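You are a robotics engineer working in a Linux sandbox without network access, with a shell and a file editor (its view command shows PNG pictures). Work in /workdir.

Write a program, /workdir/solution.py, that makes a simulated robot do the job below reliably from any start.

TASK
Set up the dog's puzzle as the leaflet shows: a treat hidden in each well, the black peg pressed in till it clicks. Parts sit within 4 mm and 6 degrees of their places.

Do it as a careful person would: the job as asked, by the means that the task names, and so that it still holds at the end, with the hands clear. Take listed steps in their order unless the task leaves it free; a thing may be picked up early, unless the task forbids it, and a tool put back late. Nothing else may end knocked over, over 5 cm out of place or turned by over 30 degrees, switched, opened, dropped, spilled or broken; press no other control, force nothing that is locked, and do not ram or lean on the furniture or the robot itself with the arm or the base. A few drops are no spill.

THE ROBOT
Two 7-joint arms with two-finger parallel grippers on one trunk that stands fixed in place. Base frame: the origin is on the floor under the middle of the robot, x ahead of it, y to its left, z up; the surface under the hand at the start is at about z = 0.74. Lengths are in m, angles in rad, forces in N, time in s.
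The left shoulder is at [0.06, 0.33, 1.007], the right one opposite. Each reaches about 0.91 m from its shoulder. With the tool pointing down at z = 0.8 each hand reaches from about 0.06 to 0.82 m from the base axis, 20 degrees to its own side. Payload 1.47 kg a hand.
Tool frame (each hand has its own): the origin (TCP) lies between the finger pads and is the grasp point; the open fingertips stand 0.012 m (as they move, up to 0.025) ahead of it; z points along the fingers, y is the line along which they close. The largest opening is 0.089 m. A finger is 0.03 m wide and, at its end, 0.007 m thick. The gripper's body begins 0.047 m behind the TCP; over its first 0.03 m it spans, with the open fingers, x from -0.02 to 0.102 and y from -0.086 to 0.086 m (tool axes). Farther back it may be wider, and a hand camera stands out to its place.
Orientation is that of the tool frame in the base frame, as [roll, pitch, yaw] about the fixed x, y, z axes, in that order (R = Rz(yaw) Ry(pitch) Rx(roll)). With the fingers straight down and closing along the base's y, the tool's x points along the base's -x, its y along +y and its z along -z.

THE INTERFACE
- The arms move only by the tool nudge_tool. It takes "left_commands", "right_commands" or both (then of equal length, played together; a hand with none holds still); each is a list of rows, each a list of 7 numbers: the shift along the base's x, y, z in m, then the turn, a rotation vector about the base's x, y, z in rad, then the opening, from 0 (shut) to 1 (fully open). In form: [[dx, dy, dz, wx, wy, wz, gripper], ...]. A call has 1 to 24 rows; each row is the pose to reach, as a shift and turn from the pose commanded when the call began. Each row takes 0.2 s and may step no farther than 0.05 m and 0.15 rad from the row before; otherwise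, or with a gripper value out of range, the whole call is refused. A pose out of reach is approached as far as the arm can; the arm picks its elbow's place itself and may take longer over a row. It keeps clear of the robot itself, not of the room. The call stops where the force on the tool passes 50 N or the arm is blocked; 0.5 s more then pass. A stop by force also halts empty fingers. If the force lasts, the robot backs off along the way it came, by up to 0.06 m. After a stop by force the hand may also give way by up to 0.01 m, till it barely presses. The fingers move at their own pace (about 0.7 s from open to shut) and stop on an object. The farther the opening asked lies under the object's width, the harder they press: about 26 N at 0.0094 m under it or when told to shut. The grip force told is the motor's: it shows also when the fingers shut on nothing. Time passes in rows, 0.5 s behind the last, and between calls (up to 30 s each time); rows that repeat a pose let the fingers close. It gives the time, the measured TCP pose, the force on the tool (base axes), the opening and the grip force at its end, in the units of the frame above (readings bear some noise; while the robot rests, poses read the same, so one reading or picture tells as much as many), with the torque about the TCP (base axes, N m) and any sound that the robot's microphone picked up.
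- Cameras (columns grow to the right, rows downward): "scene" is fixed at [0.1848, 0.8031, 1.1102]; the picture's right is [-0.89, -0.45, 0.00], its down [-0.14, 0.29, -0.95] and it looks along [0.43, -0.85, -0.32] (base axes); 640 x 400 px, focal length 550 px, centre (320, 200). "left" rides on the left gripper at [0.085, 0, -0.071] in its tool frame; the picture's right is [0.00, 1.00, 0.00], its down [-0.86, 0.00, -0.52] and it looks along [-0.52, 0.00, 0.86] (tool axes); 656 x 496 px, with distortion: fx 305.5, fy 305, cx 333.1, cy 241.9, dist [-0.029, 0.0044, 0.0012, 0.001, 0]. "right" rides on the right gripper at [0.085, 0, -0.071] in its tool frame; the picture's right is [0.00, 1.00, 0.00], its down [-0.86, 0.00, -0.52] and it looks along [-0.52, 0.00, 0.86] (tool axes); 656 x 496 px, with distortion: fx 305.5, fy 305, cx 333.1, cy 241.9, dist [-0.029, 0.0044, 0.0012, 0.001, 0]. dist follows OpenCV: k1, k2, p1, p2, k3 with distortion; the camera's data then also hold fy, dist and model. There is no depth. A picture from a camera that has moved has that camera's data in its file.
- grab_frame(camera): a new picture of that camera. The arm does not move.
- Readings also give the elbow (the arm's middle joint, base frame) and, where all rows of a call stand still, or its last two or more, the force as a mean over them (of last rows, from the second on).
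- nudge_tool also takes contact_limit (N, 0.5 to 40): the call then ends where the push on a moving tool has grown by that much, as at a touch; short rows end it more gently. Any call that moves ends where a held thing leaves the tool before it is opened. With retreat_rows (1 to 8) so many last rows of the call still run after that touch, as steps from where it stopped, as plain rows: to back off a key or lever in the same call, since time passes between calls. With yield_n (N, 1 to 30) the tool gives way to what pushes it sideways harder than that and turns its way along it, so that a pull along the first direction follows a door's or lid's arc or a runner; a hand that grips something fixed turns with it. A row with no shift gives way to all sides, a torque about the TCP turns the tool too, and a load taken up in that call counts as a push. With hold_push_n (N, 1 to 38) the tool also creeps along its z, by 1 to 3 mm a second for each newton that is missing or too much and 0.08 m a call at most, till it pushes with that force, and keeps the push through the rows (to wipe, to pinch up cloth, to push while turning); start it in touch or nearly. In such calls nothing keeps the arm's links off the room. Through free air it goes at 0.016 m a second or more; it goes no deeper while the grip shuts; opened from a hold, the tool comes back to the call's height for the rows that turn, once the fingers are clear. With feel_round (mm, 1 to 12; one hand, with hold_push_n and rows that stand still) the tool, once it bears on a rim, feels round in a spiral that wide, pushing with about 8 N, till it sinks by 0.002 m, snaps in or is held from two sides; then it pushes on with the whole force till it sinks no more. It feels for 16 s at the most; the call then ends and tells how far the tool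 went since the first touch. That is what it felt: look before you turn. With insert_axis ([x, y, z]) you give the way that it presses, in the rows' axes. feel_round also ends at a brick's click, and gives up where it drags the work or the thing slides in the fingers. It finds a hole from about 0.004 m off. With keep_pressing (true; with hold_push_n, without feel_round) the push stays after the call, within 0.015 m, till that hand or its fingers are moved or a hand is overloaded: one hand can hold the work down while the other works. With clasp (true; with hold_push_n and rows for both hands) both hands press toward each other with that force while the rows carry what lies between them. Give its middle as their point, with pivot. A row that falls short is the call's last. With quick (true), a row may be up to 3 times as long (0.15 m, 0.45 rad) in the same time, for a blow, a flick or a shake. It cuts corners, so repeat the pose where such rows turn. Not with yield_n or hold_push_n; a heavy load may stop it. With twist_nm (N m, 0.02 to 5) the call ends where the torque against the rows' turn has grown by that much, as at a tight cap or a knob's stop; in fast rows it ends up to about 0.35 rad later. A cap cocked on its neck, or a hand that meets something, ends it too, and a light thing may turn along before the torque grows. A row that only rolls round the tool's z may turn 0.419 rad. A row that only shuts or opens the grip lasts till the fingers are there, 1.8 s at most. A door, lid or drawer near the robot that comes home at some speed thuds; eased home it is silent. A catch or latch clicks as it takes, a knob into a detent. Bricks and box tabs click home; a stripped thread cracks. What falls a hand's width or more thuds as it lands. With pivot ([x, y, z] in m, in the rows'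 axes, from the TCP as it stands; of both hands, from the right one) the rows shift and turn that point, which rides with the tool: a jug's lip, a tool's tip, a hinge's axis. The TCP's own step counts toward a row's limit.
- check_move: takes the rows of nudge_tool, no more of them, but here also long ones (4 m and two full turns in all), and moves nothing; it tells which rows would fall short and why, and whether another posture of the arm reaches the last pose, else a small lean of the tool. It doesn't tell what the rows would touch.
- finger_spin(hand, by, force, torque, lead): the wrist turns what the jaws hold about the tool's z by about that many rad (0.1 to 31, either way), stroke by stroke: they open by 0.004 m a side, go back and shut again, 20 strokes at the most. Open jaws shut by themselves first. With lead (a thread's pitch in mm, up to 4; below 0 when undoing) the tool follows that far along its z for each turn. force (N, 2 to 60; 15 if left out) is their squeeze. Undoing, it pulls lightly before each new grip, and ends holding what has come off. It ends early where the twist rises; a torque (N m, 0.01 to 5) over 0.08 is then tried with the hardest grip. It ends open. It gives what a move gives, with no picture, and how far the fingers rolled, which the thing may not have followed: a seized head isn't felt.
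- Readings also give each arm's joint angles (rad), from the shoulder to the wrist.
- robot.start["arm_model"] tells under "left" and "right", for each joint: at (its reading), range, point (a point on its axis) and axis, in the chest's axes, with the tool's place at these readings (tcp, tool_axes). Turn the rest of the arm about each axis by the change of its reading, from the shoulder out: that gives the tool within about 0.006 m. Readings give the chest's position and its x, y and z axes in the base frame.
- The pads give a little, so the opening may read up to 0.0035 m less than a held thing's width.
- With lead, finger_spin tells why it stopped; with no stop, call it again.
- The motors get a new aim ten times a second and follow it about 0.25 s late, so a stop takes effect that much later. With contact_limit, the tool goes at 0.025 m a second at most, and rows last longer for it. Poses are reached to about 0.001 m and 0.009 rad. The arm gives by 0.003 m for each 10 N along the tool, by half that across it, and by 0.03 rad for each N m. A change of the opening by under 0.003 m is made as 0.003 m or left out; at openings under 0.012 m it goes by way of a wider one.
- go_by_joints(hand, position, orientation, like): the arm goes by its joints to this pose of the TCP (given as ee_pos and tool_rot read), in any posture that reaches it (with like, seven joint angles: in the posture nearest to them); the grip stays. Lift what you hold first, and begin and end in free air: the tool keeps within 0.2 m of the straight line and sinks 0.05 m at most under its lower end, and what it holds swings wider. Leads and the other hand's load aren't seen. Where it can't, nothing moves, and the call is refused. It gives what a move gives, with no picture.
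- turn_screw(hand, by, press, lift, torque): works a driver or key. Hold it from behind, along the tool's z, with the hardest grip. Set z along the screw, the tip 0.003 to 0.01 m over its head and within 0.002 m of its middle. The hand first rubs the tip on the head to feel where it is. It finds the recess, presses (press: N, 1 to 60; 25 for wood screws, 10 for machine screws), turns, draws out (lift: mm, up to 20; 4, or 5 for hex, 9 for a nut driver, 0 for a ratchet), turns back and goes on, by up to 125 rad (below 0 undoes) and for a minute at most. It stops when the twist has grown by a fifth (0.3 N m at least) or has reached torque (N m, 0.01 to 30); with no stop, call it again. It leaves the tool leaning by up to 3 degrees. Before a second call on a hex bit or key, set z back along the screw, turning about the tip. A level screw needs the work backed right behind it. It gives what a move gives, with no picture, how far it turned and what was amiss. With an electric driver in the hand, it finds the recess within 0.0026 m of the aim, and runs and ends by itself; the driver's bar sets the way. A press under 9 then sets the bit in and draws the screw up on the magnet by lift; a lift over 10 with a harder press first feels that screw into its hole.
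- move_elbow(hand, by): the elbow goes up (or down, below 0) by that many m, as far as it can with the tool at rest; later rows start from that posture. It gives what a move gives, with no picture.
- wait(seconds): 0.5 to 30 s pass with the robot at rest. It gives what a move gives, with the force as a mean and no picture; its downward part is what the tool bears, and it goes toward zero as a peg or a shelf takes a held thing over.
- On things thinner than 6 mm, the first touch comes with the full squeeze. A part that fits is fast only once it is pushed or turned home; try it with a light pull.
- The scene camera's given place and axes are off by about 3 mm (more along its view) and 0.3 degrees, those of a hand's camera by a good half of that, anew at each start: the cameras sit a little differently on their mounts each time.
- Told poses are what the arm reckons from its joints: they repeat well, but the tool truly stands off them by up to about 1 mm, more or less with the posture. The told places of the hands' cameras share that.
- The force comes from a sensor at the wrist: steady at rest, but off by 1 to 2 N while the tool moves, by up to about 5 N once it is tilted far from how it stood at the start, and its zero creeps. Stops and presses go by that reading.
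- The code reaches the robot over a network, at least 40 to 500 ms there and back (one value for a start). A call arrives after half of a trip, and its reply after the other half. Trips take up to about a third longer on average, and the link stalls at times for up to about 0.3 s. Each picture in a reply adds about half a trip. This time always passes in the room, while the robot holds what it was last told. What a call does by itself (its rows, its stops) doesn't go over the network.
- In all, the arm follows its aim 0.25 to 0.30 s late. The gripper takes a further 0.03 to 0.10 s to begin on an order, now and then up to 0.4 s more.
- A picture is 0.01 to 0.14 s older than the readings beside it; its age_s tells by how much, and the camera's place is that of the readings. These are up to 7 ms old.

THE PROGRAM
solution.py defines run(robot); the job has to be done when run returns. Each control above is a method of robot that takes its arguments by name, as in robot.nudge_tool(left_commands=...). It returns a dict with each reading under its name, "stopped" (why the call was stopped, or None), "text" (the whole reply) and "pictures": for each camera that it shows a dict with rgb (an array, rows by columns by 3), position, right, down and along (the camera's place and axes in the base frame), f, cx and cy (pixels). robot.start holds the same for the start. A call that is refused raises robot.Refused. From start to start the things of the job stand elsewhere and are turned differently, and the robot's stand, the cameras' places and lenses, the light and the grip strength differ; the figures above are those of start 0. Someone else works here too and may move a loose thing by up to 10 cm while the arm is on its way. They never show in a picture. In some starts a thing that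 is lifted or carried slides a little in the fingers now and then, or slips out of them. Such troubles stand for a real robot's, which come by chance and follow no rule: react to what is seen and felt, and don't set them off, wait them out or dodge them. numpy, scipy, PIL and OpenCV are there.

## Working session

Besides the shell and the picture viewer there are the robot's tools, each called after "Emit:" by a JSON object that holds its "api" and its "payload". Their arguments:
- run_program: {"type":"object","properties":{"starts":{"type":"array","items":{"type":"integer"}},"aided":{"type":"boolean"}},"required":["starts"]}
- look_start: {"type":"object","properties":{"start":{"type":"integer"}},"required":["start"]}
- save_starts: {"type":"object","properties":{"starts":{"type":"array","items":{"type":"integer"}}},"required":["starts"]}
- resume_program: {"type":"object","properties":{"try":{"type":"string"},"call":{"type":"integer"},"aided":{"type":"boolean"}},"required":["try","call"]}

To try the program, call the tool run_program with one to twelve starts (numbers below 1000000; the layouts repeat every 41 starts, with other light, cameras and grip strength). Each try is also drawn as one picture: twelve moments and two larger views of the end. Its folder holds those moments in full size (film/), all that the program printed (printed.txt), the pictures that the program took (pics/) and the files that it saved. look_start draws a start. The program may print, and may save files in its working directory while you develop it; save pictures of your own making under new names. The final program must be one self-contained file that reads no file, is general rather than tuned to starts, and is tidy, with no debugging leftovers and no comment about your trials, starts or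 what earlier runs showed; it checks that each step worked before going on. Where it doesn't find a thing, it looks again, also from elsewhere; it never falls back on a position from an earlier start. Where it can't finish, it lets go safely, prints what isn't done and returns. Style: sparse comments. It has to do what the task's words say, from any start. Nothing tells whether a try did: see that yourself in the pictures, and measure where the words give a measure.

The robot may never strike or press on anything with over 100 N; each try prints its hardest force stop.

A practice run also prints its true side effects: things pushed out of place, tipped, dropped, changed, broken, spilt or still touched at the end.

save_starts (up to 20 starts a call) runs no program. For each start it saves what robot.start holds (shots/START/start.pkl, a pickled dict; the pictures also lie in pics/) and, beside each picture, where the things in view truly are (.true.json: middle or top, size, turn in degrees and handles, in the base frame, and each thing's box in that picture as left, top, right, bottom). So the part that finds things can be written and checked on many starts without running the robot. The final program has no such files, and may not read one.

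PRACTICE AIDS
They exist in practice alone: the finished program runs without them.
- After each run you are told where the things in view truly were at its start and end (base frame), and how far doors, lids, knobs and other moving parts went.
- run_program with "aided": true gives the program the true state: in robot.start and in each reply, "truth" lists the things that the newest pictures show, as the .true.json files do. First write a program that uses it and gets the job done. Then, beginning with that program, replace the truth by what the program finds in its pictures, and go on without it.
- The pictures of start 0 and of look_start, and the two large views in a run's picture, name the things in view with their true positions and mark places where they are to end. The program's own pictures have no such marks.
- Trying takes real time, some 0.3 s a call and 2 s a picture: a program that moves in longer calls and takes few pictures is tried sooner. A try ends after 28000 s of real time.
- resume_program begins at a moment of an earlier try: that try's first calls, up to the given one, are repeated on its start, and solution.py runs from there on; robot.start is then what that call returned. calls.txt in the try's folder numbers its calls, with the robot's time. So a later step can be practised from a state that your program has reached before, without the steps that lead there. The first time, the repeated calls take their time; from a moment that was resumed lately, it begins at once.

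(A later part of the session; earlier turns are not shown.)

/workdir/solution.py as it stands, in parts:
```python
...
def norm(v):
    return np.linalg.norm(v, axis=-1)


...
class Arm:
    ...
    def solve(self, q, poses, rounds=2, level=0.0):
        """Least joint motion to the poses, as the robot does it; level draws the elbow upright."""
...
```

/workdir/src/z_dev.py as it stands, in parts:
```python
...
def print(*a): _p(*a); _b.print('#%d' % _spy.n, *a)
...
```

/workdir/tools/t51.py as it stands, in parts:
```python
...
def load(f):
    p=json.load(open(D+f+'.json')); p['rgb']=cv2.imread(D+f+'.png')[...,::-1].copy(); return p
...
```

View /workdir/view/a.png

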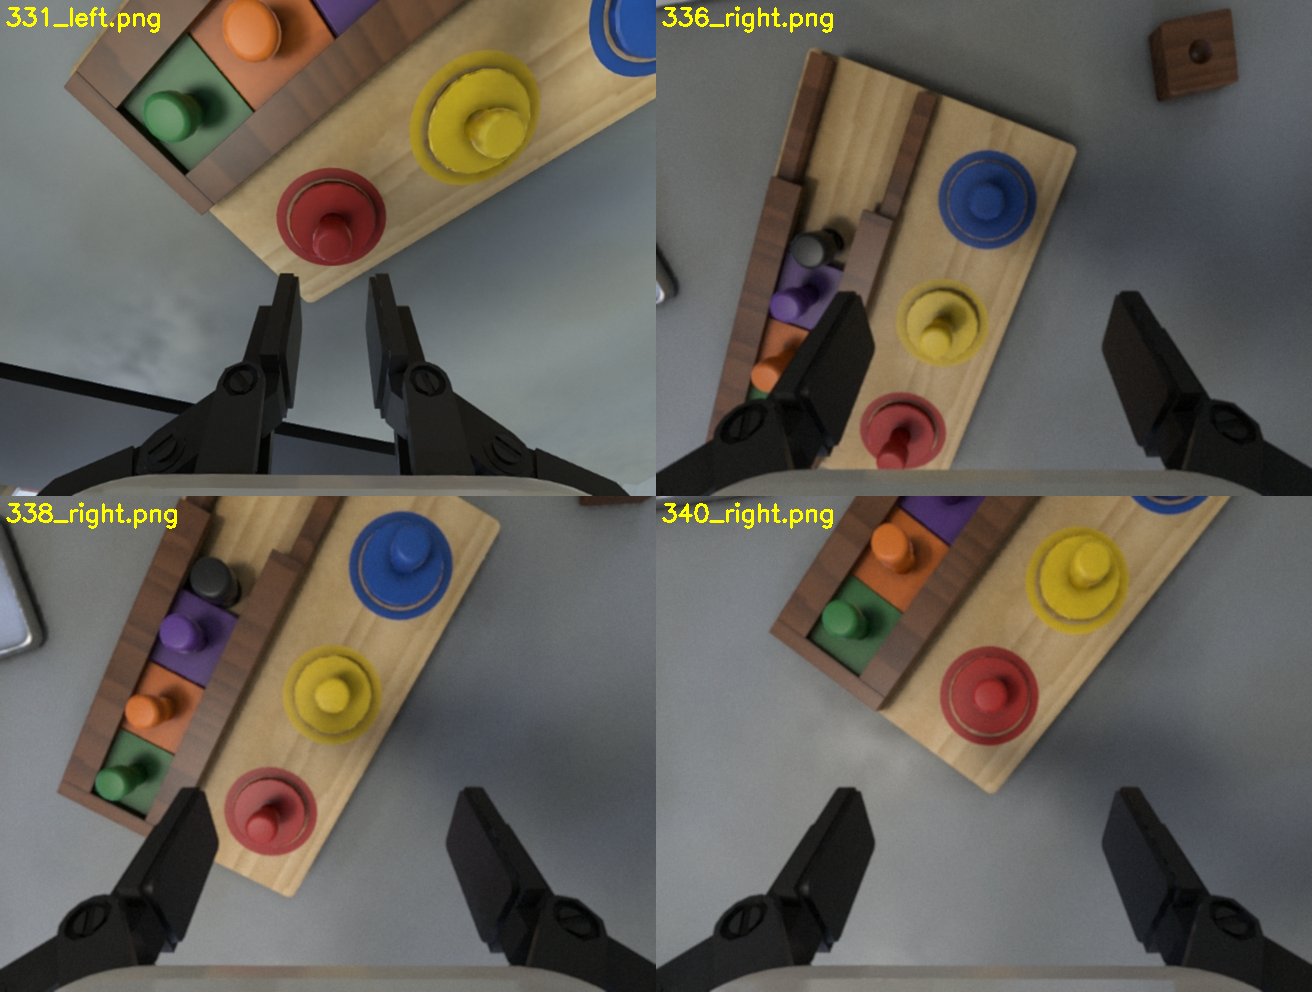

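View /workdir/view/b.png

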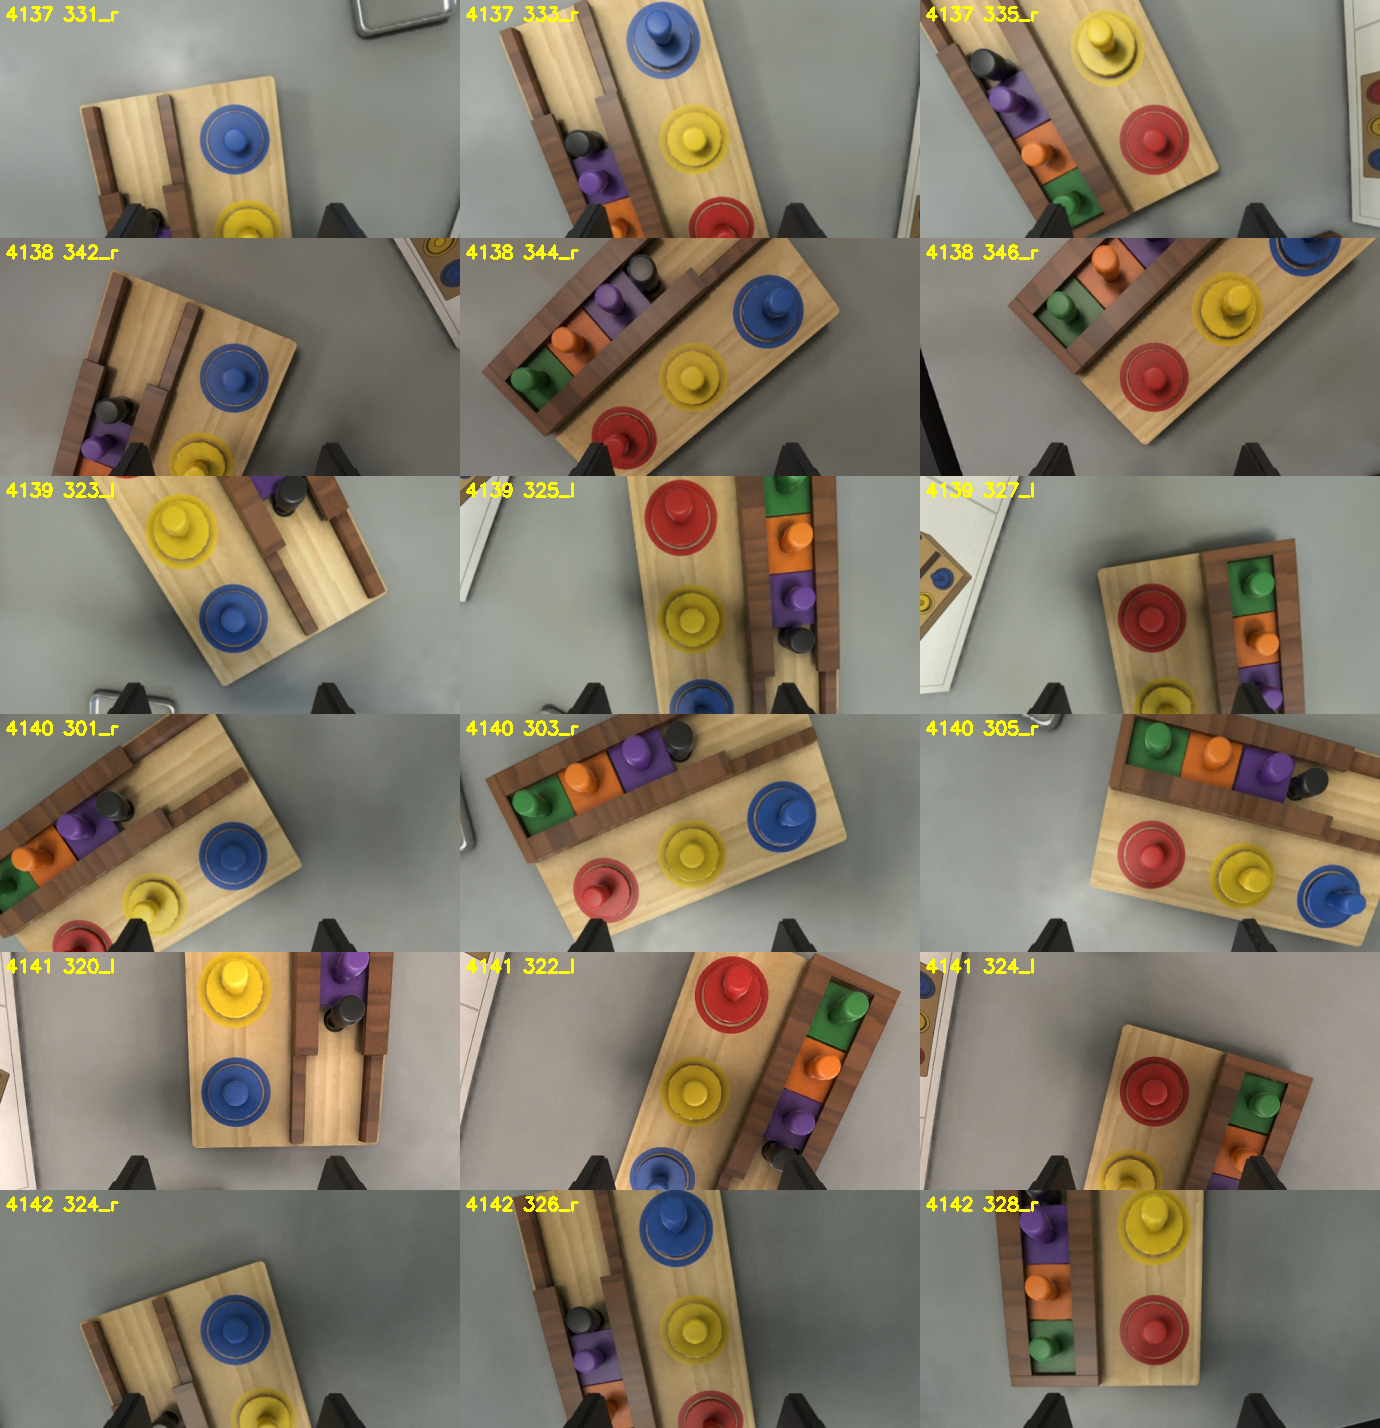

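View /workdir/view/c.png

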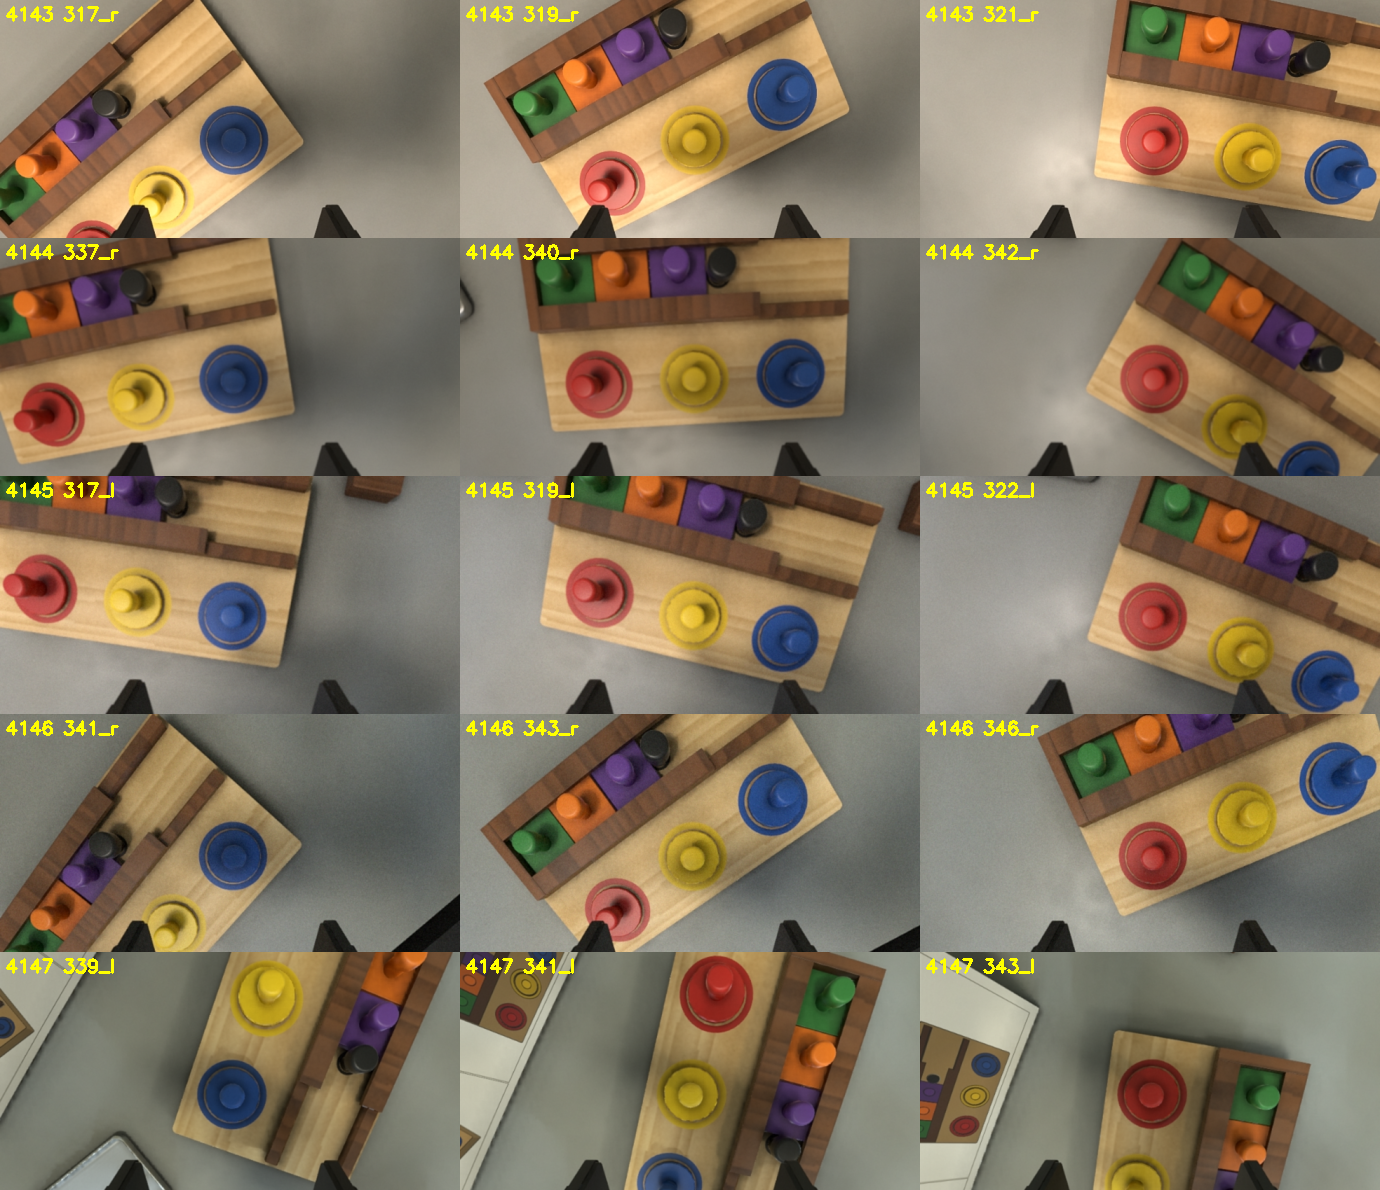

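```bash
cd /workdir && sed -n 1835,1866p solution.py; grep -n -i "heard\|sound\|microphone" solution.py; sed -n 1,4p runs/044_start4136/calls.txt | cut -c1-200; awk '{print}' runs/044_start4136/calls.txt | sed -n 195,250p | cut -c1-140; tail -n 2 runs/044_start4136/calls.txt | cut -c1-140
```

```text
            self.peg.missing |= near
            self.bring(self.peg, Place(PEG_DROP, self.board))
            if not self.peg_in_hole():
                raise Trouble("the peg is not in its hole")
        self.press(self.handiest(self.peg.centre))

    def press(self, arm):
        """Presses the peg home with the shut fingers."""
        top = self.point(PEG_HOLE, PEG_LOOSE + PEG_LENGTH)
        self.touch(arm, self.peg, top)

        def standing():
            """How far the peg, felt by the fingers, stands above its home."""
            return arm.tip_height() - top[2] + (PEG_LOOSE - PEG_HOME) * MM

        if standing() > (FLOOR - PEG_HOME - 3) * MM:
            self.peg.T = None
            raise Trouble("the peg stands beside its hole")
        heard = False
        for force in (14, 26, 34, 38):
            if standing() > 0.003:
                heard |= arm.push(force, 8, yield_n=2)
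        if standing() > 0.003:
            arm.follow([raised(arm.pose, -0.014)], 0.001, yield_n=2)
        left = standing()
        arm.rise(0.06)
        if not (abs(left) < 0.0025 or (heard and abs(left) < 0.004)):
            raise Trouble("the peg did not click in")
        self.record(self.peg, self.board.T @ on_board(PEG_HOLE, PEG_HOME))
        self.locked = True

    def seated(self, lid):
775:        """Bears straight down for a while; tells whether that made a sound."""
778:        return bool(self.reply.get("heard"))
794:        sound = (abs(like) < (2, 1.9, 0.3, 3, 2, 3, 2.9)).all() and like[5] > 0.3
795:        if sound and (min(pose[2], self.pose[2]) > TABLE_Z + 0.22 or abs(like - self.q).max() < 1.0):
1853:        heard = False
1856:                heard |= arm.push(force, 8, yield_n=2)
1861:        if not (abs(left) < 0.0025 or (heard and abs(left) < 0.004)):
1 5.2 s nudge_tool
2 8.9 s nudge_tool
3 10.9 s go_by_joints
4 14.2 s nudge_tool
195 378.2 s nudge_tool
196 380.2 s nudge_tool
197 382.4 s nudge_tool
198 384.6 s nudge_tool
199 386.6 s nudge_tool
200 390.6 s nudge_tool
201 393.9 s nudge_tool
202 394.0 s grab_frame
203 395.4 s nudge_tool
204 397.4 s nudge_tool
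205 398.6 s nudge_tool
206 400.8 s nudge_tool
207 404.9 s nudge_tool
208 405.0 s grab_frame
209 406.5 s nudge_tool
210 408.3 s nudge_tool
211 409.5 s nudge_tool
212 411.5 s nudge_tool
213 413.3 s nudge_tool
214 415.0 s go_by_joints
215 415.0 s grab_frame
216 418.5 s nudge_tool
217 418.6 s grab_frame
218 420.0 s nudge_tool
219 422.0 s nudge_tool
220 423.2 s nudge_tool
221 425.4 s nudge_tool
222 429.3 s nudge_tool
223 429.3 s grab_frame
224 430.9 s nudge_tool
225 432.7 s nudge_tool
226 433.9 s nudge_tool
227 435.9 s nudge_tool
228 438.6 s nudge_tool
229 438.7 s grab_frame
230 443.0 s nudge_tool
231 443.1 s grab_frame
232 444.5 s nudge_tool
233 446.5 s nudge_tool
234 447.7 s nudge_tool
235 449.9 s nudge_tool
236 453.8 s nudge_tool
237 453.9 s grab_frame
238 455.5 s nudge_tool
239 457.3 s nudge_tool
240 458.5 s nudge_tool
241 460.5 s nudge_tool
242 463.3 s nudge_tool
243 463.3 s grab_frame
244 469.9 s nudge_tool
245 469.9 s grab_frame
246 471.5 s nudge_tool
247 473.5 s nudge_tool
248 474.9 s nudge_tool
249 477.1 s nudge_tool
250 481.2 s nudge_tool
296 563.2 s grab_frame
297 567.0 s nudge_tool
```

```bash
cd /workdir && grep -n "^PEG_\|^FLOOR\|^TABLE_Z" solution.py; python - <<'E'
import json,cv2,numpy as np
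def ray(n,px):
    c=json.load(open(f'runs/044_start4136/pics/{n}_right.json'))
    K=np.array([[c['f'],0,c['cx']],[0,c.get('fy',c['f']),c['cy']],[0,0,1]])
    u=cv2.undistortPoints(np.array([[px]],float),K,np.array(c['dist']))[0,0]
    d=u[0]*np.array(c['right'])+u[1]*np.array(c['down'])+np.array(c['along'])
    return np.array(c['position']),d/np.linalg.norm(d)
def tri(rs):
    A=sum(np.eye(3)-np.outer(d,d) for p,d in rs); b=sum((np.eye(3)-np.outer(d,d))@p for p,d in rs)
    return np.linalg.solve(A,b)
print('peg top',tri([ray(336,(153,249)),ray(338,(209,81))]))
print('purple knob top',tri([ray(336,(130,305)),ray(338,(176,137))]))
print('yellow knob top',tri([ray(336,(279,343)),ray(338,(332,199))]))
E
```

```text
13:TABLE_Z = 0.74
114:FLOOR = 32
119:PEG_HOLE = (27.4, CHANNEL_Y)
120:PEG_LOOSE, PEG_HOME, PEG_LENGTH = 17, 7, 52
121:PEG_LEAN = 1.44
922:PEG_DROP = on_board(PEG_HOLE, FLOOR - 8)
peg top [ 0.63071862 -0.03810419  0.79495879]
purple knob top [ 0.59936288 -0.01706717  0.80109038]
yellow knob top [ 0.55664673 -0.10477516  0.8035141 ]
```

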